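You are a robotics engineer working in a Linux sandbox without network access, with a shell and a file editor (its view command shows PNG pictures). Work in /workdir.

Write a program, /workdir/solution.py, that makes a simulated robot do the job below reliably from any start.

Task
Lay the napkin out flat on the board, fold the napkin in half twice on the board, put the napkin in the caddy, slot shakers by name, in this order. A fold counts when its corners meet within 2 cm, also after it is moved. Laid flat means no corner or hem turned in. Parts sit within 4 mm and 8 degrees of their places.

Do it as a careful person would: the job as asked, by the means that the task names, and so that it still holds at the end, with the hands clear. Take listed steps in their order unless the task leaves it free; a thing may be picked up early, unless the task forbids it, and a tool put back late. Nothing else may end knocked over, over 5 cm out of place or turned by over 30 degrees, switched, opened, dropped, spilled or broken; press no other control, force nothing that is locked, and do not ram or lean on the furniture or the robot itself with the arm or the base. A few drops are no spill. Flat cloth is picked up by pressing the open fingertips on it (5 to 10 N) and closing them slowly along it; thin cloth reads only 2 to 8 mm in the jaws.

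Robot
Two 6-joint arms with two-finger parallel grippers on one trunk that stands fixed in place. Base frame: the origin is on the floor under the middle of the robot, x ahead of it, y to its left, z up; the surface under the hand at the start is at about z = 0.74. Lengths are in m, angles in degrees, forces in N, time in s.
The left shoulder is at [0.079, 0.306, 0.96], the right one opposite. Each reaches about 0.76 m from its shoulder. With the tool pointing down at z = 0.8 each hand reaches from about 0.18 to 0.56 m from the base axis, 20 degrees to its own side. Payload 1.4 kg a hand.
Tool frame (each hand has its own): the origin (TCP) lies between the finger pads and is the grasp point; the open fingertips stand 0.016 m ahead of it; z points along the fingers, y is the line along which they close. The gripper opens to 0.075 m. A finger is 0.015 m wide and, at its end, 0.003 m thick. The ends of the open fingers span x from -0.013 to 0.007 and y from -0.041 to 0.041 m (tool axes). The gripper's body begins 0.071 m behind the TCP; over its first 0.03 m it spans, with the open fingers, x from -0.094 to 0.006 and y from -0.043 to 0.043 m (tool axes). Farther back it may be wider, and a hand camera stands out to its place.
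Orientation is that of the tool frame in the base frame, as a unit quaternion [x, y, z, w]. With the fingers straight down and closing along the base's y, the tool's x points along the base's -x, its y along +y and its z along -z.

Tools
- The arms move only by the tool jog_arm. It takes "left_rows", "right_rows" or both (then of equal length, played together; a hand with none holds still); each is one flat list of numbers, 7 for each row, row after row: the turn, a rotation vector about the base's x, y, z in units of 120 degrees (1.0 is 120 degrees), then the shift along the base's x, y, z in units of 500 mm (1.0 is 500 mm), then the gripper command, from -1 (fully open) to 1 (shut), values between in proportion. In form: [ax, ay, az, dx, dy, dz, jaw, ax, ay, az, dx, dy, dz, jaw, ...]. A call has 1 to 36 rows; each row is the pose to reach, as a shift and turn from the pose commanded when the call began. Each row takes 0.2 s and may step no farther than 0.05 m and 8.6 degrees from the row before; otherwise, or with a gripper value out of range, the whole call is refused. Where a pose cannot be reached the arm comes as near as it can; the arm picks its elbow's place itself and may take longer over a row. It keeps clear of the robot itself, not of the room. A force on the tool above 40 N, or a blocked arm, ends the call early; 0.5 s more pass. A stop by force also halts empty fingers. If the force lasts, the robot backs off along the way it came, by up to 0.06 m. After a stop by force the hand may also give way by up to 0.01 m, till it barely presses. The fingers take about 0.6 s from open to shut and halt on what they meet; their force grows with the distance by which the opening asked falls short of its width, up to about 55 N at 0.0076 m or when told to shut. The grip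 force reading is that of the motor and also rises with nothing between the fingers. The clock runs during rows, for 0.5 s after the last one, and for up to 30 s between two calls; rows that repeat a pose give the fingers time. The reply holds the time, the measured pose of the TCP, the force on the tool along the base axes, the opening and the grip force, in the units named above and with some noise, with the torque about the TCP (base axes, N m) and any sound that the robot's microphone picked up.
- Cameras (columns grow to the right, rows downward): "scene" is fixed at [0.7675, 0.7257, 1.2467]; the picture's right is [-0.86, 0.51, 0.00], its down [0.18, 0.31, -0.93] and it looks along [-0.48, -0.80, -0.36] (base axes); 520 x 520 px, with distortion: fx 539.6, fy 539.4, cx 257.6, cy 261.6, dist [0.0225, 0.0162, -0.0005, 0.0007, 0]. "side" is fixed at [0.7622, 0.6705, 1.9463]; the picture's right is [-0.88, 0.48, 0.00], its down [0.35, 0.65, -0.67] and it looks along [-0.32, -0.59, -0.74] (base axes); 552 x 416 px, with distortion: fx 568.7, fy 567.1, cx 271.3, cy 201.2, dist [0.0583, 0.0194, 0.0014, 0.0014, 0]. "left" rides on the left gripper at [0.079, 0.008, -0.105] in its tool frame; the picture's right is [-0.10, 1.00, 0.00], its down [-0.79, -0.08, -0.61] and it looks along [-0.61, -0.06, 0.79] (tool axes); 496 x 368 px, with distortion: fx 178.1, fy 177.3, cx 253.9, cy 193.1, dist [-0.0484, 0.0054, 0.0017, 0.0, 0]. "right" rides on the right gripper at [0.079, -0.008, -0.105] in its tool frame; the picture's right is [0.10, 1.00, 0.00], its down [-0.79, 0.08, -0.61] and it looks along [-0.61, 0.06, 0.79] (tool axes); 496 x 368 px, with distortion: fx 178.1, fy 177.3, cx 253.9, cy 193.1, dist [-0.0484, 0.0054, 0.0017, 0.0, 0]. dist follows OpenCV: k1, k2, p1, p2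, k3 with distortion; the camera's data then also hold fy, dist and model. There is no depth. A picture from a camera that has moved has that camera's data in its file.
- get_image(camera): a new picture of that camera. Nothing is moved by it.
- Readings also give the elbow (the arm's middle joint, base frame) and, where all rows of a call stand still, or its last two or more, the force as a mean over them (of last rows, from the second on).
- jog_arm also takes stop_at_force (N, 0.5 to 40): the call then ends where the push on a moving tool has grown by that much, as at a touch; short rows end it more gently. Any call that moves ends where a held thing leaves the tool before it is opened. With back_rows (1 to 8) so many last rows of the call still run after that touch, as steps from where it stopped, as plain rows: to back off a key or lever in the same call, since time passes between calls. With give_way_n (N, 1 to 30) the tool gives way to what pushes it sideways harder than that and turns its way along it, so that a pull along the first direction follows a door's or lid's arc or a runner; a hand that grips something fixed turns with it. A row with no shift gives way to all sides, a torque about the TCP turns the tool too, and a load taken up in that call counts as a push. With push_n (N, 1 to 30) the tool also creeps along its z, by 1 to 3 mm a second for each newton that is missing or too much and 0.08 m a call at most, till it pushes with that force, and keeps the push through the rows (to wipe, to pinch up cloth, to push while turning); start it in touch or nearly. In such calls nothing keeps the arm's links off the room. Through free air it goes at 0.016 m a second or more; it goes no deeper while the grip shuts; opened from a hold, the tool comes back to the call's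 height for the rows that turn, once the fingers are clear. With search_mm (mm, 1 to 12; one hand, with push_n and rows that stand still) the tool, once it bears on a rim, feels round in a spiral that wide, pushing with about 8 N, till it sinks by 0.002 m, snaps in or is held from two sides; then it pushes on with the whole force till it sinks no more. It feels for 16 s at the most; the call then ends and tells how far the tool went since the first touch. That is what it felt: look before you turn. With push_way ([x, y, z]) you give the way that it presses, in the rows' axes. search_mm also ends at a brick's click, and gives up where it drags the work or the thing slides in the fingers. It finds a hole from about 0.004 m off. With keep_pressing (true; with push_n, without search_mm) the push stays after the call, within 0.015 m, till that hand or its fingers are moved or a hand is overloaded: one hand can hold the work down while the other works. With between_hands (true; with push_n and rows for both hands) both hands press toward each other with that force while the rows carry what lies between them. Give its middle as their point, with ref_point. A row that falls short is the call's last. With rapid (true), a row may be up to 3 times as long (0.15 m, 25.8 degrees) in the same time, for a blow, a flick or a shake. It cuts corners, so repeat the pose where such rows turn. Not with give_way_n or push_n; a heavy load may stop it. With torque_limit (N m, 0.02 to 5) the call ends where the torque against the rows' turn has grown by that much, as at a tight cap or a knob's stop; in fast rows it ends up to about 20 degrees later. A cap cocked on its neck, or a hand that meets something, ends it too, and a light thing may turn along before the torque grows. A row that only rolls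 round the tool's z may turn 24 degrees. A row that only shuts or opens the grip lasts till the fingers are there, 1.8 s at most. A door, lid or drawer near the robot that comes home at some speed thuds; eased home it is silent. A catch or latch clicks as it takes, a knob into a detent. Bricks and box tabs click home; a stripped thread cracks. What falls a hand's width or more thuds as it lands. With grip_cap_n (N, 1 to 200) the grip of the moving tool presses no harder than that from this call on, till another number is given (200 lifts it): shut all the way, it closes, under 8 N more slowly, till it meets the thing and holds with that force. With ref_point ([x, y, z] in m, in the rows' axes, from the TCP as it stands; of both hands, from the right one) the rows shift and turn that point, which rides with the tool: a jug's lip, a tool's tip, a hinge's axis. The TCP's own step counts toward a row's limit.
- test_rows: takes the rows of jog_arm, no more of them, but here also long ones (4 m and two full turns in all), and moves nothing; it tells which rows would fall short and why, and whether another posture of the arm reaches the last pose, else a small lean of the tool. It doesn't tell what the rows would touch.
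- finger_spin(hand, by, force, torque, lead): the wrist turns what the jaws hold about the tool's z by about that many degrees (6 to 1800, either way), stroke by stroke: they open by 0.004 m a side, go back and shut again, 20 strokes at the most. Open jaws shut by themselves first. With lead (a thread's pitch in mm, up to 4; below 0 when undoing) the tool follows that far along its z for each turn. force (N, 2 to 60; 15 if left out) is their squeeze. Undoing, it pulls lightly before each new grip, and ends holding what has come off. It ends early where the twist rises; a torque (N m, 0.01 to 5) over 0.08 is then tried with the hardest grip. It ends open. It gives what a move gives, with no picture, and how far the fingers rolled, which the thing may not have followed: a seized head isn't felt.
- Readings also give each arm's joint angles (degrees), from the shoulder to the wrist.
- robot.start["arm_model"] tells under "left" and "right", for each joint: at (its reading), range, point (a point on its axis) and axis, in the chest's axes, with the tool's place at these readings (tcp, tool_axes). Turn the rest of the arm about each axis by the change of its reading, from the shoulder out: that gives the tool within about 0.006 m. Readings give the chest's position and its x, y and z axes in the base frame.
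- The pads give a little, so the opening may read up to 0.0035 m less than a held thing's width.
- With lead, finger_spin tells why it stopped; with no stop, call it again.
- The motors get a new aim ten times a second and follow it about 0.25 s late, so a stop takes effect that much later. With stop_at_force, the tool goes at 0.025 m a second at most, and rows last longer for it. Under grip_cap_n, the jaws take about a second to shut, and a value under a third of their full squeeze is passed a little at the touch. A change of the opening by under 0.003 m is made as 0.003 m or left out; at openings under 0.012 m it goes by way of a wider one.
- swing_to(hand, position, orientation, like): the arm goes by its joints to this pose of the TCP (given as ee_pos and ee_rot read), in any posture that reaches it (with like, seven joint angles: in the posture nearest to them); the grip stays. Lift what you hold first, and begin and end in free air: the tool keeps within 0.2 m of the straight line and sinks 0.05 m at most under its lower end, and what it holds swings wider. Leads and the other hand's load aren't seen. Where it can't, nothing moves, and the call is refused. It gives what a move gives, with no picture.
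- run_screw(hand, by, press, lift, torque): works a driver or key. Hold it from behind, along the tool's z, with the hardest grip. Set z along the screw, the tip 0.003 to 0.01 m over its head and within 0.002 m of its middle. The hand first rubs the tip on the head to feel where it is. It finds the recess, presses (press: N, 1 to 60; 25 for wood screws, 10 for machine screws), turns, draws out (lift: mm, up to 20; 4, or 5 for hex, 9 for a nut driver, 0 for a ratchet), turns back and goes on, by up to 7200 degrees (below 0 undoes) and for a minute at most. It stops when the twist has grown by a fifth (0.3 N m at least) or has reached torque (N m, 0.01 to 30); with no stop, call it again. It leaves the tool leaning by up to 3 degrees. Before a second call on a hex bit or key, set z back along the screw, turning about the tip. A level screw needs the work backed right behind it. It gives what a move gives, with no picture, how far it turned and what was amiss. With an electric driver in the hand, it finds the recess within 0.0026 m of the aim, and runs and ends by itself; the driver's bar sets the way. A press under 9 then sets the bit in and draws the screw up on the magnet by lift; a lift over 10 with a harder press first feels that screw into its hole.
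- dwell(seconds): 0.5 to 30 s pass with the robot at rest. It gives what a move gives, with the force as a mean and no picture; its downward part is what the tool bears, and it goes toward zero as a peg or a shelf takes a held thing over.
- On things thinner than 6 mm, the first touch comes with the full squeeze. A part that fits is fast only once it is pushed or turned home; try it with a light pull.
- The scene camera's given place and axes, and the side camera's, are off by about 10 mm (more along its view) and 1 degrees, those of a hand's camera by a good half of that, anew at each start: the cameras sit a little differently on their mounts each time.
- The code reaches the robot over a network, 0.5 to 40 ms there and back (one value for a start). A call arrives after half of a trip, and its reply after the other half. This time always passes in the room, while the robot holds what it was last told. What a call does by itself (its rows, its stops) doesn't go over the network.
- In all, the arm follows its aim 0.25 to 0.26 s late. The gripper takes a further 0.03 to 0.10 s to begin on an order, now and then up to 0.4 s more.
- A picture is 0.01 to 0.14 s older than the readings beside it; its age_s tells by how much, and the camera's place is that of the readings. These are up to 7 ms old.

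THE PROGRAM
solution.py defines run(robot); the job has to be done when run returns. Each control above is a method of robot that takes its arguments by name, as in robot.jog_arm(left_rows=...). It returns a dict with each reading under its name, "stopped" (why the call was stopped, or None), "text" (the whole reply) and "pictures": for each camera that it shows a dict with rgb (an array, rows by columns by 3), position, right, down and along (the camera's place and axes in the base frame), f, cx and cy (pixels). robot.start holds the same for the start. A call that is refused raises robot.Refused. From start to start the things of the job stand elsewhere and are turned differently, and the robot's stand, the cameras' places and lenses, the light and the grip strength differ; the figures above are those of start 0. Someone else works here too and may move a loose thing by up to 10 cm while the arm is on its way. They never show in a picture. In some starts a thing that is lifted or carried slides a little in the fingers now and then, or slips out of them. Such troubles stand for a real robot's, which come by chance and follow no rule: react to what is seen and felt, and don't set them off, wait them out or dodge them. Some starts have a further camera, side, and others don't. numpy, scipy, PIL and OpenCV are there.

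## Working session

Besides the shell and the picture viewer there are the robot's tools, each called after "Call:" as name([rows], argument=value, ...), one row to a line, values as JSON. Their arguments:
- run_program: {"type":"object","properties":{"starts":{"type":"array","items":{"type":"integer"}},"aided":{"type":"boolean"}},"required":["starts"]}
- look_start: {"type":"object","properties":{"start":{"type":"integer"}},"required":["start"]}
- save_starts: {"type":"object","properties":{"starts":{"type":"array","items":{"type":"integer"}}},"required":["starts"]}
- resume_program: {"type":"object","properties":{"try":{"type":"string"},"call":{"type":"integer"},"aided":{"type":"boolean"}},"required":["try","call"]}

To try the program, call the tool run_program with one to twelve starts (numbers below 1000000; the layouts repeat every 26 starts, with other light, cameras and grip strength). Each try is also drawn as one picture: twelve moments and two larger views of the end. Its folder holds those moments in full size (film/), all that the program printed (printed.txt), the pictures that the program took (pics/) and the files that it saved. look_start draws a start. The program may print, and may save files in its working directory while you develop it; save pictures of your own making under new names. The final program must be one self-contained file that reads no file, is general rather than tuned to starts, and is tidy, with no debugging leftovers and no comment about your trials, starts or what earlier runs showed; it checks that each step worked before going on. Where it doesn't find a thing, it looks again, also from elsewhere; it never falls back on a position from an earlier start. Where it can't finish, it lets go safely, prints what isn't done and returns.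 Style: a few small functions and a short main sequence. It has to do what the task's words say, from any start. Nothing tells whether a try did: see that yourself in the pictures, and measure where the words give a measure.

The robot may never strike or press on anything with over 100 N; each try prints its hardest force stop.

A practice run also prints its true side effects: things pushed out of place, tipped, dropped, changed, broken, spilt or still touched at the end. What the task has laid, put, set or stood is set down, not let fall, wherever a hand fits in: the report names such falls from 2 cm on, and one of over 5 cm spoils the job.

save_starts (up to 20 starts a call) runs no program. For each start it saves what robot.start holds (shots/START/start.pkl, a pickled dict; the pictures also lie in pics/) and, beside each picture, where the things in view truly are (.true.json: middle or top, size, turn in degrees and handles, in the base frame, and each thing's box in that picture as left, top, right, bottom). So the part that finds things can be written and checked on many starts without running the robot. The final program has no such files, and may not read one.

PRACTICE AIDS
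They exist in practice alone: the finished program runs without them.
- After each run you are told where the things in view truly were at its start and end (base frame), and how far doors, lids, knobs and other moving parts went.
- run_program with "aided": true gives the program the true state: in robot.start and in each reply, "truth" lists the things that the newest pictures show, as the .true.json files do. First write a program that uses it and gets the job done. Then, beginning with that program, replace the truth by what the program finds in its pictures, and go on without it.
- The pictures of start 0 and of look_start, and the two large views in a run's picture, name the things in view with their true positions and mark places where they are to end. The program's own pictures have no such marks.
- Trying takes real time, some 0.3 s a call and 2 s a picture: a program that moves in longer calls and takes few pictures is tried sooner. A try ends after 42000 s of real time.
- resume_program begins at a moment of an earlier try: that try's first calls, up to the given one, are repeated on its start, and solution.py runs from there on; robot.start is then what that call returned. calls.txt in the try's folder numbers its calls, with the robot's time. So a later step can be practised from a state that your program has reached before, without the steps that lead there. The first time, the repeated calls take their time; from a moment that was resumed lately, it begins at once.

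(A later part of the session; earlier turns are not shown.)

View /workdir/tmp/m.png

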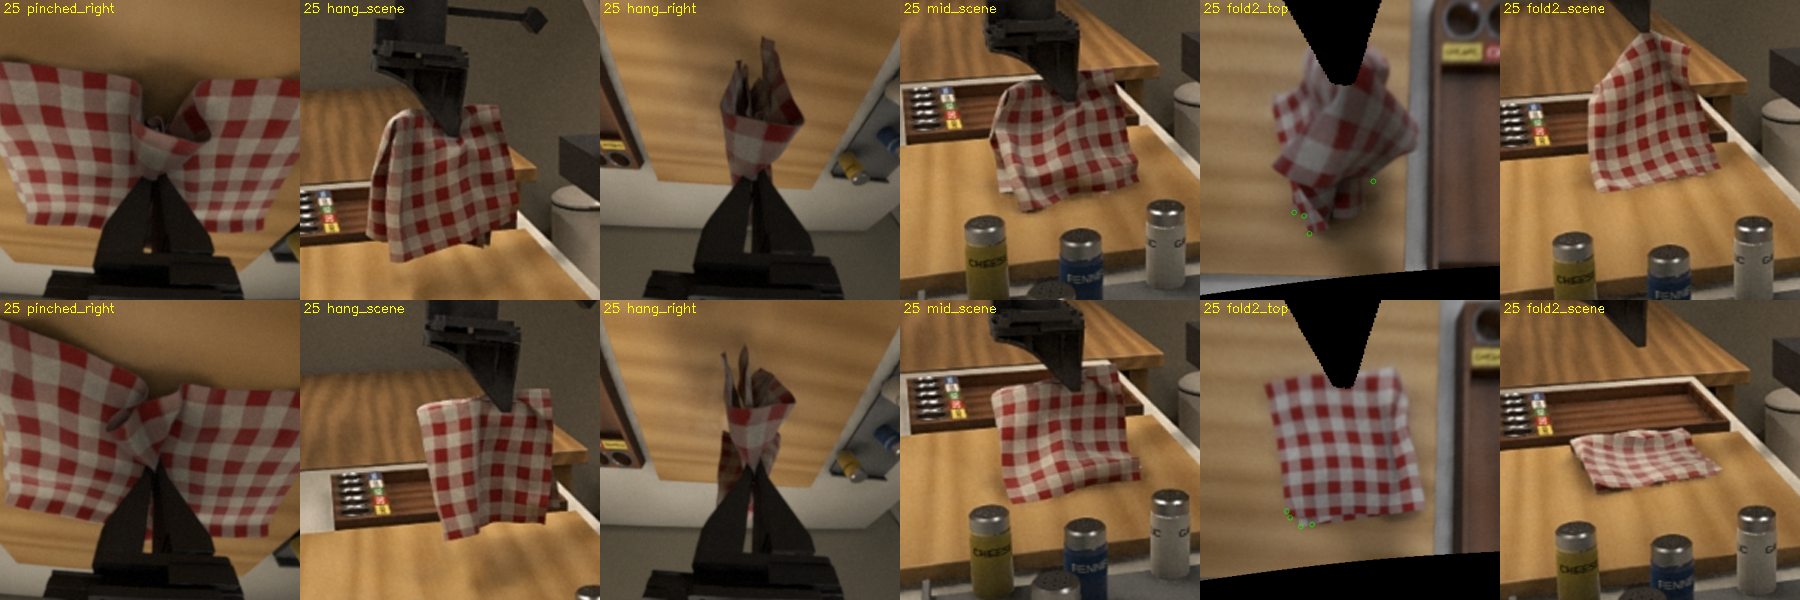

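```bash
cd /workdir; ls; wc -l parts/* exp/* dev/*; cat build.sh last.sh; cat parts/10_geometry.py
```

```text
__pycache__
build.sh
dev
exp
last.sh
parts
pics
runs
shots
show.py
solution.py
start0
tmp
    127 parts/10_geometry.py
    188 parts/20_view.py
     91 parts/30_world.py
    127 parts/40_rig.py
     60 exp/cloth.py
     87 exp/common.py
     22 exp/e1.py
     20 exp/e2.py
     26 exp/e3.py
     26 exp/e4.py
     15 exp/e5.py
     27 exp/e6.py
      0 dev/__pycache__
     20 dev/cam.py
     56 dev/debug.py
     50 dev/edg.py
     40 dev/kin.py
     45 dev/mot.py
   1027 total
#!/bin/bash
# usage: build.sh [experiment file]; without one, builds the plain program
cd /workdir
if [ -n "$1" ]; then cat parts/*.py dev/debug.py "$@" > solution.py; else cat parts/*.py > solution.py; fi
python3 -m py_compile solution.py && wc -l solution.py
#!/bin/bash
# usage: [K=runs] last.sh pattern cols width
cd /workdir; ns=$(ls runs | cut -d_ -f1 | uniq | tail -${K:-1}); g=""
for n in $ns; do g="$g,${n}_*"; for d in runs/${n}_*; do echo "== $d"; grep -v "checkpoint\|board'\|fingers True${X:+\|$X}" $d/log.txt | cut -c1-${W:-200}; done; done; [ -n "$1" ] && python3 tmp/crop.py "${g:1}" "$1" ${2:-5} ${3:-360}
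"""Lay a napkin flat, fold it twice, put it in the caddy and slot the shakers by name."""
import cv2
import numpy as np
from scipy import ndimage
from scipy.spatial.transform import Rotation

HANDS = ("left", "right")
UP = np.array([0.0, 0.0, 1.0])
TABLE_Z = 0.74
BOARD_SIZE = np.array([0.38, 0.40, 0.022])
CADDY_SIZE = np.array([0.33, 0.26, 0.03])
BOARD_Z = TABLE_Z + BOARD_SIZE[2]
FULL_OPENING = 0.075
TIP = np.array([0.0, 0.0, 0.016])                  # between the fingertips, in tool axes
FINGER_POINT = np.array([0.004, 0.039, 0.016])     # the point of an open finger that its camera sees
CAMERA_PLACE = np.array([0.079, 0.0, -0.105])


class Unfinished(Exception):
    """A step could not be done."""


# ---------------------------------------------------------------- geometry

def unit(v):
    v = np.asarray(v, float)
    return v / (np.linalg.norm(v, axis=-1, keepdims=True) + 1e-12)


def at_height(xy, z):
    return np.array([xy[0], xy[1], z])


def turn(rotvec):
    return cv2.Rodrigues(np.asarray(rotvec, float))[0]


def rotvec_of(R):
    return Rotation.from_matrix(R).as_rotvec()


def direction(degrees):
    return np.array([np.cos(np.radians(degrees)), np.sin(np.radians(degrees)), 0.0])


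def heading_of(v):
    return np.degrees(np.arctan2(v[1], v[0]))


def wrap(degrees, period=360):
    return (degrees + period / 2) % period - period / 2


def pose(position, R=None):
    T = np.eye(4)
    T[:3, 3] = position
    if R is not None:
        T[:3, :3] = R
    return T


def apply(T, points):
    return np.asarray(points, float) @ T[:3, :3].T + T[:3, 3]


def shifted(T, step):
    return pose(T[:3, 3] + step, T[:3, :3])


def nudged(T, twist):
    return pose(T[:3, 3] + twist[:3], turn(twist[3:]) @ T[:3, :3])


def tool_pose(point, heading, tilt=0.0, held=TIP):
    """The tool with its point `held` at `point`, its fingers leaning by `tilt` toward `heading`."""
    R = turn(np.radians(heading) * UP) @ turn([0, -np.radians(tilt), 0]) @ np.diag([-1.0, 1.0, -1.0])
    return pose(point - R @ held, R)


class Arm:
    """The kinematics of one arm, with the errors by which it differs from its readings."""

    JOINTS = [0, 1, 3, 4, 5, 6]
    # Spread of: joint offsets, sag of three joints, shift and lean of the base, shift and turn of the camera.
    ERROR_SPREAD = np.r_[np.radians([1, 1, 1, 2, 2, 2.5]), [0.02, 0.02, 0.05], [0.006] * 3, [0.008, 0.015],
                         [0.006, 0.006, 0.015], [0.012] * 3]

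    def __init__(self, model, chest):
        self.home = np.radians(model["at"])[self.JOINTS]
        self.limits = np.radians(model["range"])[self.JOINTS]
        self.limits[2, 0] = np.radians(33)          # a straighter elbow makes the arm unsteady
        self.points = np.array(model["point"])[self.JOINTS] + chest
        self.axes = unit(np.array(model["axis"])[self.JOINTS])
        self.tool = pose(np.add(model["tcp"], chest), Rotation.from_matrix(np.transpose(model["tool_axes"])).as_matrix())
        self.base = self.points[0]

    def chain(self, q):
        T, points, axes = np.eye(4), [], []
        for point, axis, angle in zip(self.points, self.axes, q - self.home):
            points.append(apply(T, point))
            axes.append(T[:3, :3] @ axis)
            R = turn(axis * angle)
            T = T @ pose(point - R @ point, R)
        return T @ self.tool, np.array(points), np.array(axes)

    def correction(self, q, errors):
        """The transform from the tool's pose as read to its true pose."""
        read, points, axes = self.chain(q)
        lever = ((points[5] + 0.05 * read[:3, 2] - points[1:4]) * np.cross(axes[1:4], UP)).sum(1)
        true = self.chain(q + errors[:6] + np.r_[0, errors[6:9] * lever, 0, 0])[0]
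        R = turn([errors[12], errors[13], 0])
        return pose(self.base - R @ self.base + errors[9:12], R) @ true @ np.linalg.inv(read)

    def solve(self, target, margin=0.03):
        """Joint angles for a pose, and by how far (m) they miss it."""
        offset = target[:3, 3] - self.base
        q = np.array([np.arctan2(offset[1], offset[0]) * self.axes[0, 2], 0.4, 1.4, 1.0, 1.57, 0.0])
        for _ in range(30):
            T, points, axes = self.chain(q)
            error = np.r_[target[:3, 3] - T[:3, 3], 0.2 * rotvec_of(target[:3, :3] @ T[:3, :3].T)]
            jacobian = np.vstack([np.cross(axes, T[:3, 3] - points).T, 0.2 * axes.T])
            step = np.linalg.solve(jacobian.T @ jacobian + 2e-4 * np.eye(6), jacobian.T @ error)
            moved = np.clip(q + step * min(1, 0.6 / (np.abs(step).max() + 1e-9)), *(self.limits + [margin, -margin]).T)
            if np.abs(moved - q).max() < 1e-3:
                break
            q = moved
        return q, np.linalg.norm(error)wc: dev/__pycache__: Is a directory
```

```bash
cd /workdir; cat parts/20_view.py parts/30_world.py
```

```text
# ---------------------------------------------------------------- pictures

def sample(image, uv):
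    uv = np.asarray(uv, np.float32)
    flat = uv if uv.ndim == 3 else uv.reshape(-1, 1, 2)
    values = cv2.remap(image, flat, None, cv2.INTER_LINEAR, borderMode=cv2.BORDER_CONSTANT)
    return values.reshape(uv.shape[:-1] + image.shape[2:])


def tones(rgb):
    """Brightness, and the logs of red over green and of green over blue."""
    logs = np.log(np.maximum(rgb, 0) + 4)
    return rgb.max(-1), logs[..., 0] - logs[..., 1], logs[..., 1] - logs[..., 2]


def is_board(rgb):
    value, red, yellow = tones(rgb)
    return (value > 45) & (yellow > 0.14) & (red > 0.06) & (red < 0.08 + 0.75 * yellow)


def is_caddy(rgb):
    value, red, yellow = tones(rgb)
    return (value > 15) & (red > 0.15) & (yellow > 0.04) & (red > 0.08 + 0.75 * yellow)


def is_table(rgb):
    value, red, yellow = tones(rgb)
    return (value > 55) & (np.abs(red) < 0.11) & (np.abs(yellow) < 0.14)


class View:
    """A picture and the pose of the camera that took it."""

    def __init__(self, picture):
        self.rgb = picture["rgb"].astype(np.float32)
        self.focal = np.array([picture["f"], picture.get("fy", picture["f"])])
        self.centre = np.array([picture["cx"], picture["cy"]])
        self.dist = np.array(picture.get("dist", np.zeros(5)), float)
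        axes = np.transpose([picture["right"], picture["down"], picture["along"]])
        self.pose = pose(picture["position"], Rotation.from_matrix(axes).as_matrix())
        self.free = np.ones(self.rgb.shape[:2], np.float32)

    @property
    def place(self):
        return self.pose[:3, 3]

    def project(self, points, T=None):
        T = self.pose if T is None else T
        local = (np.asarray(points) - T[:3, 3]) @ T[:3, :3]
        x, y = np.moveaxis(local[..., :2] / np.maximum(local[..., 2:], 1e-3), -1, 0)
        k1, k2, p1, p2, k3 = self.dist
        r = np.minimum(x * x + y * y, 5)
        scale = 1 + r * (k1 + r * (k2 + r * k3))
        bent = [x * scale + 2 * p1 * x * y + p2 * (r + 2 * x * x), y * scale + p1 * (r + 2 * y * y) + 2 * p2 * x * y]
        return np.stack(bent, -1) * self.focal + self.centre

    def rays(self, uv):
        flat = ((np.asarray(uv, float) - self.centre) / self.focal).reshape(-1, 1, 2)
        flat = cv2.undistortPointsIter(flat, np.eye(3), self.dist, None, None, (3, 30, 1e-9)).reshape(-1, 2)
        return np.c_[flat, np.ones(len(flat))] @ self.pose[:3, :3].T

    def on_plane(self, uv, z):
        rays = self.rays(uv)
        return self.place + rays * ((z - self.place[2]) / rays[:, 2:])

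    def colours(self, points):
        """The colour at each point, and whether the point is in free view."""
        uv = self.project(points)
        return sample(self.rgb, uv), sample(self.free, uv) > 0.99

    def hide(self, points, margin=3):
        """Marks the hull of these points as covered."""
        hull = cv2.convexHull(np.clip(self.project(points), -2000, 2000).astype(np.int32))
        cv2.fillConvexPoly(self.free, hull, 0)
        cv2.polylines(self.free, [hull], True, 0, 2 * margin)

    def hide_gripper(self, tool, opening, margin=3):
        for side in (-1, 1):
            inner = opening / 2
            tip = [[x, side * (inner + y), 0.016] for x in (-0.013, 0.006) for y in (0, 0.003)]
            root = [[x, side * (inner + y), -0.071] for x in (-0.094, 0.006) for y in (0, 0.024)]
            self.hide(apply(tool, tip + root), margin)
        body = [[x, y, z] for x in (-0.094, 0.006) for y in (-0.05, 0.05) for z in (-0.066, -0.13)]
        self.hide(apply(tool, body), margin)


class Grid:
    """A level raster on which pictures are laid out as seen from above; rows run along x, columns along y."""

    def __init__(self, middle, size, step):
        self.step = step
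        self.origin = np.asarray(middle[:2]) - np.asarray(size[:2]) / 2
        self.shape = tuple(np.round(np.asarray(size[:2]) / step).astype(int) + 1)
        self.xy = self.place(np.stack(np.indices(self.shape), -1))

    def place(self, cell):
        return self.origin + np.asarray(cell) * self.step

    def cell(self, xy):
        return (np.asarray(xy)[..., :2] - self.origin) / self.step

    def picture(self, view, z):
        return view.colours(np.dstack([self.xy, np.full(self.shape, z)]))

    def peak(self, score):
        return self.place(np.unravel_index(np.argmax(score), self.shape))


def white_of(view):
    """The colour cast of a camera, taken from the pale table top."""
    rgb, seen = Grid((0.5, 0), (0.5, 1.6), 0.01).picture(view, TABLE_Z)
    rgb = rgb[seen & (rgb.max(-1) < 250)]
    rgb = rgb[rgb[:, 2] > np.percentile(rgb[:, 2], 85)]
    colour = np.median(rgb / rgb[:, 1:2], axis=0)
    return colour.astype(np.float32)


def find_rectangle(views, belongs, size, near=None):
    """The rough middle of a rectangle of this size and colour that has bare table around it."""
    grid = Grid((0.45, 0), (1.0, 2.0), 0.005)
    inside, around = np.zeros(grid.shape), np.zeros(grid.shape)
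    for view in views:
        rgb, seen = grid.picture(view, BOARD_Z)
        inside += seen * (belongs(rgb) - 1.0 * is_table(rgb))
        around += seen * (is_table(rgb) - 1.0 * belongs(rgb))

    def total(image, extra):
        window = np.round((size[:2] + extra) / grid.step).astype(int)
        return ndimage.uniform_filter(image, window, mode="constant") * window.prod()

    score = total(inside, 0) + 2 * (total(around, 0.06) - total(around, 0))
    if near is not None:
        score[np.linalg.norm(grid.xy - near, axis=-1) > 0.55] = 0
    return grid.peak(score) if score.max() > 0.25 * size[:2].prod() / grid.step ** 2 else None


def box_outline(size, eye, count=36):
    """Points on the outline of a box as seen from `eye`, with their outward and lengthwise directions."""
    rows = []
    for axis, sign in ((0, 1), (0, -1), (1, 1), (1, -1)):
        out, along = sign * np.eye(3)[axis], np.eye(3)[1 - axis]
        middle = out * size[axis] / 2
        middle = middle + UP * (0 if (eye - middle) @ out > 0 else size[2])
        rows += [(middle + s * size[1 - axis] * along, out, along) for s in np.linspace(-0.47, 0.47, count)]
    return np.moveaxis(np.array(rows), 1, 0)


def find_edges(view, points, outward, along, belongs, reach):
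    """Seeks the step from a thing's colour to the table's across each outline point."""
    uv = view.project(points)
    tangent = unit(view.project(points + 1e-3 * along) - uv)
    normal = tangent[:, ::-1] * [-1, 1]
    normal *= np.sign(((view.project(points + 1e-3 * outward) - uv) * normal).sum(1))[:, None]
    steps = np.arange(-reach - 4, reach + 4.1, 0.5)
    line = uv[:, None] + steps[:, None] * normal[:, None]
    rgb = sum(sample(view.rgb, line + k * tangent[:, None]) for k in (-1.5, 0, 1.5)) / 3
    free = sample(view.free, line) > 0.99
    signal = rgb @ ([1, 1, -2] if belongs is is_board else [0, -1, 0])
    drop = -ndimage.gaussian_filter1d(signal, 1.8, axis=1, order=1)
    fits = np.roll(belongs(rgb) & free, 5, 1) & np.roll(is_table(rgb) & free, -5, 1)
    fits &= (drop > 1.5) & (drop >= np.roll(drop, 1, 1)) & (drop >= np.roll(drop, -1, 1))
    fits[:, :8] = fits[:, -8:] = False
    found = fits.any(1) & ((points - view.place) @ view.pose[:3, 2] > 0.03)
    best = np.where(fits, drop, 0).argmax(1)[found]
    before, peak, after = (drop[found, best + k] for k in (-1, 0, 1))
    offset = steps[best] + 0.25 * (before - after) / (before - 2 * peak + after - 1e-9)
    return found, uv[found] + offset[:, None] * normal[found], normal[found]


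def find_fingertip(brightness, near):
    """The point of the dark finger that stands near this pixel."""
    left, top = np.round(near).astype(int) - [30, 28]
    patch = cv2.GaussianBlur(brightness, (0, 0), 0.6)[top:top + 70, left:left + 60]
    patch = cv2.resize(patch, None, fx=4, fy=4, interpolation=cv2.INTER_CUBIC)
    dark, behind = np.percentile(patch, 4), np.median(patch[:110])
    for _ in range(2):
        labels, count = ndimage.label(patch < (dark + behind) / 2)
        feet = np.bincount(labels[-1], minlength=count + 1)[1:]
        if not feet.any():
            return None
        rows, columns = np.nonzero(labels == 1 + feet.argmax())
        row, column = rows.min(), columns[rows < rows.min() + 8].mean()
        if row < 16 or not 12 < column < 228:
            return None
        behind = np.median(patch[row - 14:row - 8, int(column) - 12:int(column) + 12])
    return np.array([left + column / 4 - 0.375, top + row / 4 - 0.5]) if behind > dark + 40 else None


# ---------------------------------------------------------------- calibration

class World:
    """Estimates the arms' errors and the poses of board and caddy together, from the hands' pictures."""

    PARTS = {"left": slice(0, 20), "right": slice(20, 40), "board": slice(40, 43), "caddy": slice(43, 46)}
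    BOXES = {"board": (BOARD_SIZE, is_board), "caddy": (CADDY_SIZE, is_caddy)}
    PLAY = np.r_[[0.001] * 3, [0.003] * 3]          # what the joints' play adds to one picture
    LOST = np.array([0.025, 0.025, 0.06])

    def __init__(self, start):
        self.arms = {hand: Arm(start["arm_model"][hand], start["chest position"]) for hand in HANDS}
        self.state = np.zeros(46)
        self.covariance = np.diag(np.r_[Arm.ERROR_SPREAD, Arm.ERROR_SPREAD, self.LOST, self.LOST] ** 2)

    def reset(self, name, xy):
        part = self.PARTS[name]
        self.state[part] = [xy[0], xy[1], 0]
        self.covariance[part, :] = self.covariance[:, part] = 0
        self.covariance[part, part] = np.diag(self.LOST ** 2)

    def frame(self, name, state=None):
        """The frame of the board or caddy, at the middle of its underside."""
        x, y, yaw = (self.state if state is None else state)[self.PARTS[name]]
        return pose([x, y, TABLE_Z], turn(yaw * UP))

    def correction(self, hand, q, state=None):
        return self.arms[hand].correction(q, (self.state if state is None else state)[self.PARTS[hand]])

    def mount(self, hand, state=None):
        """The true camera in the frame of the camera as given."""
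        errors = (self.state if state is None else state)[self.PARTS[hand]]
        return pose(errors[14:17], turn(errors[17:20]))

    def update(self, measure, parts, rounds):
        """An iterated Kalman update. `measure(state, round)` gives a residual function of the state and the play."""
        prior = np.r_[self.state, np.zeros(6)]
        information = np.zeros((52, 52))
        information[:46, :46] = np.linalg.inv(self.covariance)
        information[46:, 46:] = np.diag(self.PLAY ** -2.0)
        active = np.r_[tuple(self.PARTS[part] for part in parts) + (slice(46, 52),)]
        state, total = prior.copy(), information
        for scale in rounds:
            residual = measure(state, scale)
            for _ in range(3):
                error = residual(state)
                jacobian = np.zeros((len(error), 52))
                for k in active:
                    jacobian[:, k] = (residual(state + 1e-5 * np.eye(52)[k]) - error) / 1e-5
                weighted = jacobian.T / (1 + (error / scale) ** 2)
                total = information + weighted @ jacobian
                state -= np.linalg.solve(total, weighted @ error + information @ (state - prior))
        self.state, self.covariance = state[:46], np.linalg.inv(total)[:46, :46]
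        return state

    def register(self, hand, view, q, rough=False):
        """Fits a hand's picture to the outlines of board and caddy; returns the count of edge points on each."""
        given, counts = view.pose, {}

        def camera(state):
            return nudged(self.correction(hand, q, state) @ given @ self.mount(hand, state), state[46:])

        def measure(state, scale):
            view.pose, edges = camera(state), {}
            for name, (size, belongs) in self.BOXES.items():
                T = self.frame(name, state)
                points, outward, along = box_outline(size, apply(np.linalg.inv(T), view.place))
                found, uv, normal = find_edges(view, apply(T, points), outward @ T[:3, :3].T, along @ T[:3, :3].T,
                                               belongs, round(6 * scale))
                edges[name], counts[name] = (points[found], uv, normal), found.sum()

            def residual(state):
                T = camera(state)
                return np.concatenate([((view.project(apply(self.frame(name, state), points), T) - uv) * normal).sum(1)
                                       for name, (points, uv, normal) in edges.items()])
            return residual

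        view.pose = camera(self.update(measure, (hand, "board", "caddy"), (5, 3, 1.5, 0.5) if rough else (1.5, 0.5)))
        return counts

    def register_fingers(self, hand, view, tool_in_camera, brightness):
        """Fits the camera's mount to where it sees the open fingertips; returns whether it saw both."""
        points = apply(tool_in_camera, [FINGER_POINT * [1, -1, 1], FINGER_POINT])
        seen = [find_fingertip(brightness, uv) for uv in view.project(points, self.mount(hand))]
        if any(tip is None for tip in seen):
            return False
        self.update(lambda *_: lambda state: 2 * (view.project(points, self.mount(hand, state)) - seen).ravel(),
                    (hand,), (100,))
        return True
```

```bash
cd /workdir; cat parts/40_rig.py dev/debug.py exp/common.py exp/cloth.py
```

```text
# ---------------------------------------------------------------- moving and looking

def between(A, B, share):
    step = rotvec_of(B[:3, :3] @ A[:3, :3].T)
    return nudged(A, share * np.r_[B[:3, 3] - A[:3, 3], step])


def other(hand):
    return HANDS[hand == "left"]


def side_of(hand):
    return 1 if hand == "left" else -1


class Rig:
    """The robot, commanded and read in true poses."""

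    def __init__(self, robot):
        self.robot, self.reading = robot, robot.start
        self.world = World(robot.start)
        self.openings = {hand: robot.start[hand + "_finger_gap"] for hand in HANDS}
        self.whites = {name: white_of(View(picture)) for name, picture in robot.start["pictures"].items()}

    def joints(self, hand):
        return np.radians(self.reading[hand + "_joint angles"])[Arm.JOINTS]

    def read_pose(self, hand):
        return pose(self.reading[hand + "_ee_pos"], Rotation.from_quat(self.reading[hand + "_ee_rot"]).as_matrix())

    def tool(self, hand):
        return self.world.correction(hand, self.joints(hand)) @ self.read_pose(hand)

    def tip(self, hand):
        return apply(self.tool(hand), TIP)

    def gap(self, hand):
        return self.reading[hand + "_finger_gap"]

    def bearing(self, hand, point):
        return heading_of(np.subtract(point[:2], self.world.arms[hand].base[:2]))

    def distance(self, hand, point):
        return np.linalg.norm(np.subtract(point[:2], self.world.arms[hand].base[:2]))

    def as_read(self, hand, target):
        """The reading that belongs to a true pose."""
        return np.linalg.inv(self.world.correction(hand, self.world.arms[hand].solve(target)[0])) @ target

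    def reaches(self, hand, target):
        return self.world.arms[hand].solve(self.as_read(hand, target), 0.06)[1] < 0.001

    def eased(self, hand, target):
        """The pose, leaned outward about the fingertips by as little as brings it within reach."""
        tip = apply(target, TIP)
        axis = np.cross(direction(self.bearing(hand, tip)), UP)
        for lean in np.radians(np.arange(0, 72, 3)):
            R = turn(axis * lean) @ target[:3, :3]
            if self.reaches(hand, pose(tip - R @ TIP, R)):
                return pose(tip - R @ TIP, R)
        return target

    def jog(self, steps, **options):
        """Plays rows of (shift and turn, opening) for each hand."""
        rows = {}
        for hand, hand_steps in steps.items():
            rows[hand + "_rows"] = [float(value) for twist, opening in hand_steps for value in
                                    (*np.degrees(twist[3:]) / 120, *twist[:3] / 0.5, 1 - 2 * min(opening / FULL_OPENING, 1))]
            self.openings[hand] = hand_steps[-1][1]
        self.reading = self.robot.jog_arm(**rows, **options)
        return self.reading["stopped"]

    def go(self, paths, speed=0.2, **options):
        """Moves the hands together through their poses; returns why the move was stopped, if it was."""
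        paths = {hand: [self.read_pose(hand)] + [self.as_read(hand, self.eased(hand, T))
                                                 for T in np.reshape(path, (-1, 4, 4))] for hand, path in paths.items()}
        poses = {hand: [] for hand in paths}
        for k in range(1, len(next(iter(paths.values())))):
            legs = {hand: path[k - 1:k + 1] for hand, path in paths.items()}
            count = max(max(np.linalg.norm((B - A)[:3, 3]) / (0.2 * speed),
                            np.linalg.norm(rotvec_of(B[:3, :3] @ A[:3, :3].T)) / 0.135) for A, B in legs.values())
            for hand, (A, B) in legs.items():
                poses[hand] += [between(A, B, share) for share in np.linspace(0, 1, int(count) + 2)[1:]]
        origins = {hand: path[0] for hand, path in paths.items()}
        while next(iter(poses.values())):
            steps = {}
            for hand, A in origins.items():
                part, poses[hand] = poses[hand][:36], poses[hand][36:]
                steps[hand] = [(np.r_[(T - A)[:3, 3], rotvec_of(T[:3, :3] @ A[:3, :3].T)], self.openings[hand])
                               for T in part]
                origins[hand] = part[-1]
            if self.jog(steps, **options):
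                break
        return self.reading["stopped"]

    def settle(self, targets, tolerance=0.0015, tries=3):
        """Takes out what the joints' friction leaves of a move."""
        for _ in range(tries):
            off = {hand: T for hand, T in targets.items() if np.linalg.norm((self.tool(hand) - T)[:3, 3]) > tolerance}
            if not off or self.go(off):
                break

    def grip(self, openings, rows=1, wait=0, **options):
        """Changes the openings evenly over so many rows, with the hands at rest."""
        steps = {hand: [(np.zeros(6), value) for value in
                        np.r_[[self.openings[hand]] * wait, np.linspace(self.openings[hand], opening, rows + 1)[1:]]]
                 for hand, opening in openings.items()}
        return self.jog(steps, **options)

    def view_of(self, name, picture):
        view = View(picture)
        view.rgb /= self.whites[name]
        return view

    def look(self, hand, rough=False):
        """A picture from a hand's camera, with its true pose."""
        view = self.view_of(hand, self.robot.get_image(camera=hand)["pictures"][hand])
        given = view.pose
        view.tool_in_camera = np.linalg.inv(given) @ self.read_pose(hand)
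        view.pose = given @ self.world.mount(hand)
        view.hide_gripper(self.read_pose(hand), self.gap(hand), 10 if rough else 3)
        view.pose = given
        view.edge_counts = self.world.register(hand, view, self.joints(hand), rough)
        view.tool = view.pose @ np.linalg.inv(self.world.mount(hand)) @ view.tool_in_camera
        return view


# ---- development only
import pickle, os, time, sys, traceback
np.set_printoptions(suppress=True, linewidth=200, precision=3)
class Spy:
    def __init__(s, robot):
        s.r, s.start, s.Refused, s.n = robot, robot.start, robot.Refused, 0
        s.truth = robot.start.get("truth"); s.calls = []; s.t = 0; s.boards = [t for t in s.truth or [] if t["name"] == "board"]
    def __getattr__(s, name):
        def call(**kw):
            r = getattr(s.r, name)(**kw); s.n += 1; s.t = r.get("t", s.t)
            if r.get("truth"): s.truth = r["truth"]
            s.boards = s.boards or [t for t in s.truth or [] if t["name"] == "board"]
            if r.get("stopped"): log("STOPPED", r["stopped"])
            for k in r:
                if "reach" in k or "short" in k: log(k, r[k])
            s.calls.append((name, kw, {k: v for k, v in r.items() if k != "pictures"}))
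            return r
        return call
SPY = [None]
def log(*a):
    with open("log.txt", "a") as f: print("[%d %.0fs]" % (SPY[0].n, SPY[0].t), *a, file=f)
def truth(name, key="centre"):
    v = np.array([t[key] for t in SPY[0].truth if t["name"] == name and key in t][0])
    if RIG and key in ("centre", "top", "own_corners", "corners"):
        b = [t for t in SPY[0].boards if "yaw" in t][0]
        v = apply(RIG[0].world.frame("board") @ np.linalg.inv(pose([*b.get("top", b.get("centre"))[:2], TABLE_Z], turn(np.radians(b["yaw"] + 90) * UP))), v)
    return v
RIG = []
def snap(tag, cams=("scene",)):
    for c in cams:
        if c in ("side",) and c not in SIDE: continue
        im = SPY[0].get_image(camera=c)["pictures"][c]["rgb"]
        cv2.imwrite("s%03d_%s_%s.png" % (SPY[0].n, tag, c), im[..., ::-1])
    t = [t for t in SPY[0].truth or [] if t["name"] == "napkin"]
    if t: log("snap", tag, t[0]["own_corners"], {k: v for k, v in t[0].items() if k not in ("own_corners", "corners", "name")})
SIDE = ["side"]
def keep(tag, obj):
    pickle.dump(obj.__dict__ if isinstance(obj, View) else obj, open("k%03d_%s.pkl" % (SPY[0].n, tag), "wb"))
def checkpoint(rig, **extra):
    pickle.dump(({k: v for k, v in rig.__dict__.items() if k not in ("robot", "world")}, rig.world.state, rig.world.covariance, extra), open("cp%03d.pkl" % SPY[0].n, "wb"))
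    log("checkpoint")
def restore(robot, path, start):
    class R0: pass
    r0 = R0(); r0.start = pickle.load(open("/workdir/shots/%d/start.pkl" % start, "rb"))
    rig = Rig(r0); d, rig.world.state, rig.world.covariance, extra = pickle.load(open(path, "rb"))
    rig.__dict__.update(d); rig.robot = robot
    RIG[:] = [rig]
    if 'left_ee_pos' in robot.start: rig.reading = robot.start
    return rig, extra
def run(robot):
    SPY[0] = Spy(robot)
    try: experiment(SPY[0])
    except Exception: log(traceback.format_exc())
    finally: pickle.dump(SPY[0].calls, open("calls.pkl", "wb"))

def view_pose(rig, hand, point, heading, height=0.99):
    "hand pose whose camera sees `point` in the upper half of its picture"
    for tilt in range(0, 40, 5):
        for z in (height, height - 0.03, height - 0.06):
            T = tool_pose(at_height(point, z), heading, tilt, held=np.zeros(3))
            ray = T[:3, :3] @ unit([-0.3, 0, 0.95]); c = apply(T, CAMERA_PLACE)
            T = shifted(T, at_height(point, BOARD_Z) - (c + ray * (BOARD_Z - c[2]) / ray[2]))
            if rig.reaches(hand, T): return T
def park_pose(rig, hand):
    return tool_pose(np.array([0.27, side_of(hand) * 0.42, 0.98]), side_of(hand) * 10)
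def survey(rig):
    w = rig.world
    w.reset("board", truth("board", "top")); w.reset("caddy", truth("caddy", "top") + [0.036, 0, 0])
    for hand in HANDS:
        B = w.frame("board")[:3, 3]; views = []
        for k, (dh, z) in enumerate(((0, 0.99), (-45, 0.93), (45, 0.97), (0, 0.9))):
            T = view_pose(rig, hand, B, rig.bearing(hand, B) + dh, z)
            if T is None: log("no view", hand, dh); continue
            rig.go({hand: T, other(hand): park_pose(rig, other(hand))})
            views.append(rig.look(hand, rough=k < 2))
            if k == 1: log("fingers", w.register_fingers(hand, views[0], views[0].tool_in_camera, np.max([v.rgb.max(2) for v in views], 0)))
            log(hand, views[-1].edge_counts)
        rig.go({hand: shifted(rig.tool(hand), 0.06 * UP)})
    log("state", w.state[40:], truth("board", "top")); RIG[:] = [rig]
def reach_pose(rig, hand, point, heading=None, tilt0=0):
    heading = rig.bearing(hand, point) if heading is None else heading
    for tilt in range(tilt0, 45, 3):
        T = tool_pose(point, heading, tilt)
        if rig.reaches(hand, T) and rig.reaches(hand, shifted(T, 0.04 * UP)): return T
    log("unreachable", hand, point); return T
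def pinch(rig, targets, opening=0.04, force=7):
    for h in targets: rig.openings[h] = opening
    rig.go({h: shifted(T, 0.07 * UP) for h, T in targets.items()})
    rig.go({h: shifted(T, 0.012 * UP) for h, T in targets.items()}, 0.1)
    rig.settle({h: shifted(T, 0.012 * UP) for h, T in targets.items()})
    for h in targets:
        rig.grip({h: opening}, rows=6, push_n=force, push_way=[0, 0, -1])
        log("touch", h, rig.tip(h), apply(targets[h], TIP), rig.reading[h + "_contact_force"])
        rig.grip({h: 0.0}, rows=int(opening / 0.004), wait=1, push_n=force, push_way=[0, 0, -1])
        log("shut", h, rig.tip(h), rig.gap(h), rig.reading[h + "_finger_force"], rig.reading[h + "_contact_force"])
def carry_pose(rig, hand, point, heading=None, tilt0=0):
    heading = rig.bearing(hand, point) if heading is None else heading
    for tilt in range(tilt0, 80, 4):
        T = tool_pose(np.asarray(point, float), heading, tilt)
        if rig.reaches(hand, T): return T
    log("unreachable carry", hand, point); return T
def carry(rig, paths, headings, speed=0.1, tilt0=0):
    rig.go({h: [tool_pose(p, headings[h], tilt0) for p in np.reshape(path, (-1, 3))] for h, path in paths.items()}, speed)

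def overview(rig, tag, hand="right"):
    B = rig.world.frame("board")[:3, 3]
    rig.openings[hand] = 0.0
    rig.go({hand: view_pose(rig, hand, B, 0.0), other(hand): park_pose(rig, other(hand))})
    v = rig.look(hand); g = Grid(B, (0.44, 0.44), 0.001); rgb, seen = g.picture(v, BOARD_Z + 0.001)
    im = np.clip(rgb * seen[..., None], 0, 255).astype(np.uint8)[..., ::-1].copy()
    if SPY[0].truth:
        for c in truth("napkin", "own_corners"): cv2.circle(im, tuple(int(k) for k in g.cell(c)[::-1]), 4, (0, 255, 0), 1)
    cv2.imwrite("s%03d_%s.png" % (SPY[0].n, tag), im[::-1, ::-1]); snap(tag, ())
    return v

def close_up(rig, hand, point, tag, heading=None):
    heading = rig.bearing(hand, point) if heading is None else heading
    rig.openings[hand] = FULL_OPENING
    rig.go({hand: tool_pose(at_height(point, BOARD_Z + 0.045) + 0.015 * direction(heading), heading)})
    v = rig.look(hand); im = np.clip(v.rgb, 0, 255).astype(np.uint8)[..., ::-1].copy()
    im = cv2.resize(im, None, fx=3, fy=3, interpolation=cv2.INTER_CUBIC)
    for u in v.project(truth("napkin", "own_corners")): cv2.circle(im, tuple(int(k) for k in (u + .5) * 3), 4, (0, 255, 0), 1)
    u = np.clip((v.project(point) * 3).astype(int), 200, 900)
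    cv2.imwrite("s%03d_%s.png" % (SPY[0].n, tag), im[u[1] - 200:u[1] + 200, u[0] - 200:u[0] + 200])
def pinch2(rig, grasps, bite=0.03, force=7, tilt0=0):
    "grasps: hand -> (place of the inner finger, direction to the outer finger, heading)"
    T = {h: reach_pose(rig, h, at_height(p + out * bite / 2, BOARD_Z), hd, tilt0) for h, (p, out, hd) in grasps.items()}
    for h in T: rig.openings[h] = bite
    rig.go({h: [shifted(T[h], 0.07 * UP), shifted(T[h], 0.03 * UP)] for h in T})
    rig.go({h: shifted(T[h], 0.012 * UP) for h in T}, 0.1)
    rig.settle({h: shifted(T[h], 0.012 * UP) for h in T})
    rig.grip({h: bite for h in T}, rows=6, push_n=force, push_way=[0, 0, -1])
    log("touch", [((rig.tip(h) - apply(T[h], TIP)) * 1000).round(), rig.reading[h + "_contact_force"][2]] if len(T) == 1 else [((rig.tip(h) - apply(T[h], TIP)) * 1000).round() for h in T], "tilt", [round(np.degrees(np.arccos(-T[h][2, 2]))) for h in T])
    ops = list(np.arange(bite, 0.0119, -0.0045)) + [0, 0]
    rig.jog({h: [(np.r_[-grasps[h][1] * (bite - o) / 2, 0, 0, 0], o) for o in ops] for h in T}, push_n=force, push_way=[0, 0, -1])
    log("shut", [(h, ((rig.tip(h) - at_height(grasps[h][0], BOARD_Z)) * 1000).round(), rig.gap(h), rig.reading[h + "_finger_force"]) for h in T])
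def release(rig, outs, bite=0.04):
    rig.jog({h: [(np.r_[out * o / 2, 0, 0, 0], o) for o in (0.014, bite * 0.6, bite, bite)] for h, out in outs.items()})
    snap("open", ())
    rig.go({h: shifted(rig.tool(h), 0.08 * UP) for h in outs}, 0.1)
X, Y = np.eye(3)[:2]
X, Y = np.eye(3)[:2]
START = int(os.getcwd().split("start")[-1].split("_")[0]) if "start" in os.getcwd() else 0
def state(rig, tag, cams=()):
    for c in cams or ("scene",):
        im = SPY[0].get_image(camera=c)["pictures"][c]["rgb"]
        if cams: cv2.imwrite("s%03d_%s_%s.png" % (SPY[0].n, tag, c), im[..., ::-1])
    C = truth("napkin", "own_corners"); B = truth("board", "top")
    d = lambda i, j: int(round(1000 * np.linalg.norm(C[i] - C[j])))
    log("@" + tag, ((C - B) * 1000).round().astype(int).tolist(), "sides", [d(0, 1), d(1, 2), d(2, 3), d(3, 0)], "diag", [d(0, 2), d(1, 3)],
        "open", truth("napkin", "lies_open"), "top", int(1000 * (truth("napkin", "top_z") - BOARD_Z)))
    return C
def pinch3(rig, grasps, bite=0.035, force=7, tilt0=0, z=BOARD_Z, step=0.0044):
    "grasps: hand -> (middle, heading, drift while closing)"
    T = {h: reach_pose(rig, h, at_height(p, z), hd, tilt0) for h, (p, hd, _) in grasps.items()}
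    for h in T: rig.openings[h] = bite
    rig.go({h: [shifted(T[h], 0.08 * UP), shifted(T[h], 0.03 * UP)] for h in T})
    rig.go({h: shifted(T[h], 0.012 * UP) for h in T}, 0.1)
    rig.settle({h: shifted(T[h], 0.012 * UP) for h in T})
    rig.grip({h: bite for h in T}, rows=7, push_n=force, push_way=[0, 0, -1])
    touch = {h: ((rig.tip(h) - apply(T[h], TIP)) * 1000).round() for h in T}
    ops = list(np.linspace(bite, 0, int(bite / step) + 1)) + [0, 0, 0]
    rig.jog({h: [(np.r_[grasps[h][2] * (1 - o / bite), 0, 0, 0], o) for o in ops] for h in T}, push_n=force, push_way=[0, 0, -1])
    shut = {h: ((rig.tip(h) - apply(T[h], TIP) - grasps[h][2]) * 1000).round() for h in T}
    g0 = {h: (rig.gap(h), rig.reading[h + "_finger_force"]) for h in T}
    rig.go({h: shifted(rig.tool(h), 0.015 * UP) for h in T}, 0.05)
    for h in T: log("pinch", h, "tilt", round(np.degrees(np.arccos(-T[h][2, 2]))), "touch", touch[h], "shut", shut[h], g0[h], "then", rig.gap(h), rig.reading[h + "_finger_force"])
    return all(rig.gap(h) > 0.0003 for h in T)
def let_go(rig, drifts, bite=0.035, press=0):
    ops = [0, 0.013] + list(np.linspace(0.013, bite, 5)[1:]) + [bite]
    opt = dict(push_n=press, push_way=[0, 0, -1]) if press else {}
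    if press: rig.grip({h: 0 for h in drifts}, rows=5, **opt)
    rig.jog({h: [(np.r_[d * o / bite, 0, 0, 0], o) for o in ops] for h, d in drifts.items()}, **opt)
    rig.go({h: shifted(rig.tool(h), 0.08 * UP) for h in drifts}, 0.1)
def park(rig):
    rig.go({h: park_pose(rig, h) for h in HANDS})
def lay(rig, B, w, way, H, end, top=1.075):
    "way +1: away from the robot"
    x0 = -way * 0.185
    carry(rig, {h: [[B[0] + 0.3 * x0, B[1] + side_of(h) * w, top]] for h in HANDS}, H, 0.15)
    carry(rig, {h: [[B[0] + x0, B[1] + side_of(h) * w, top]] for h in HANDS}, H)
    state(rig, "hang", ("scene",))
    pts = ((x0 + way * 0.02, 1.04), (x0 + way * 0.09, 0.98), (end - way * 0.09, 0.83), (end - way * 0.02, 0.785), (end, 0.77))
    carry(rig, {h: [[B[0] + x, B[1] + side_of(h) * w, z] for x, z in pts] for h in HANDS}, H)
def resumed(robot, run, k):
    import glob
    return restore(robot, sorted(glob.glob("/workdir/runs/%s_start%d/cp*.pkl" % (run, START)))[k], START)[0]
def top_view(rig, tag, point=None, hand="right"):
    B = rig.world.frame("board")[:3, 3]; point = B if point is None else point
    rig.openings[hand] = 0.0
    rig.go({hand: view_pose(rig, hand, point, 0.0, 0.96), other(hand): park_pose(rig, other(hand))})
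    v = rig.look(hand); g = Grid(point, (0.36, 0.36), 0.0008); rgb, seen = g.picture(v, BOARD_Z + 0.002)
    im = np.clip(rgb * seen[..., None], 0, 255).astype(np.uint8)[..., ::-1].copy()
    for c in truth("napkin", "own_corners"): cv2.circle(im, tuple(int(k) for k in g.cell(c)[::-1]), 4, (0, 255, 0), 1)
    cv2.imwrite("s%03d_%s_top.png" % (SPY[0].n, tag), im[::-1, ::-1]); keep(tag, v)
    return v
def variant():
    L = open("/workdir/tmp/queue.txt").read().split("\n"); open("/workdir/tmp/queue.txt", "w").write("\n".join(L[1:]))
    log("variant", L[0]); return eval("dict(" + L[0] + ")")
def spread(C):
    return int(1000 * max(np.linalg.norm(a - b) for a in C for b in C))
```

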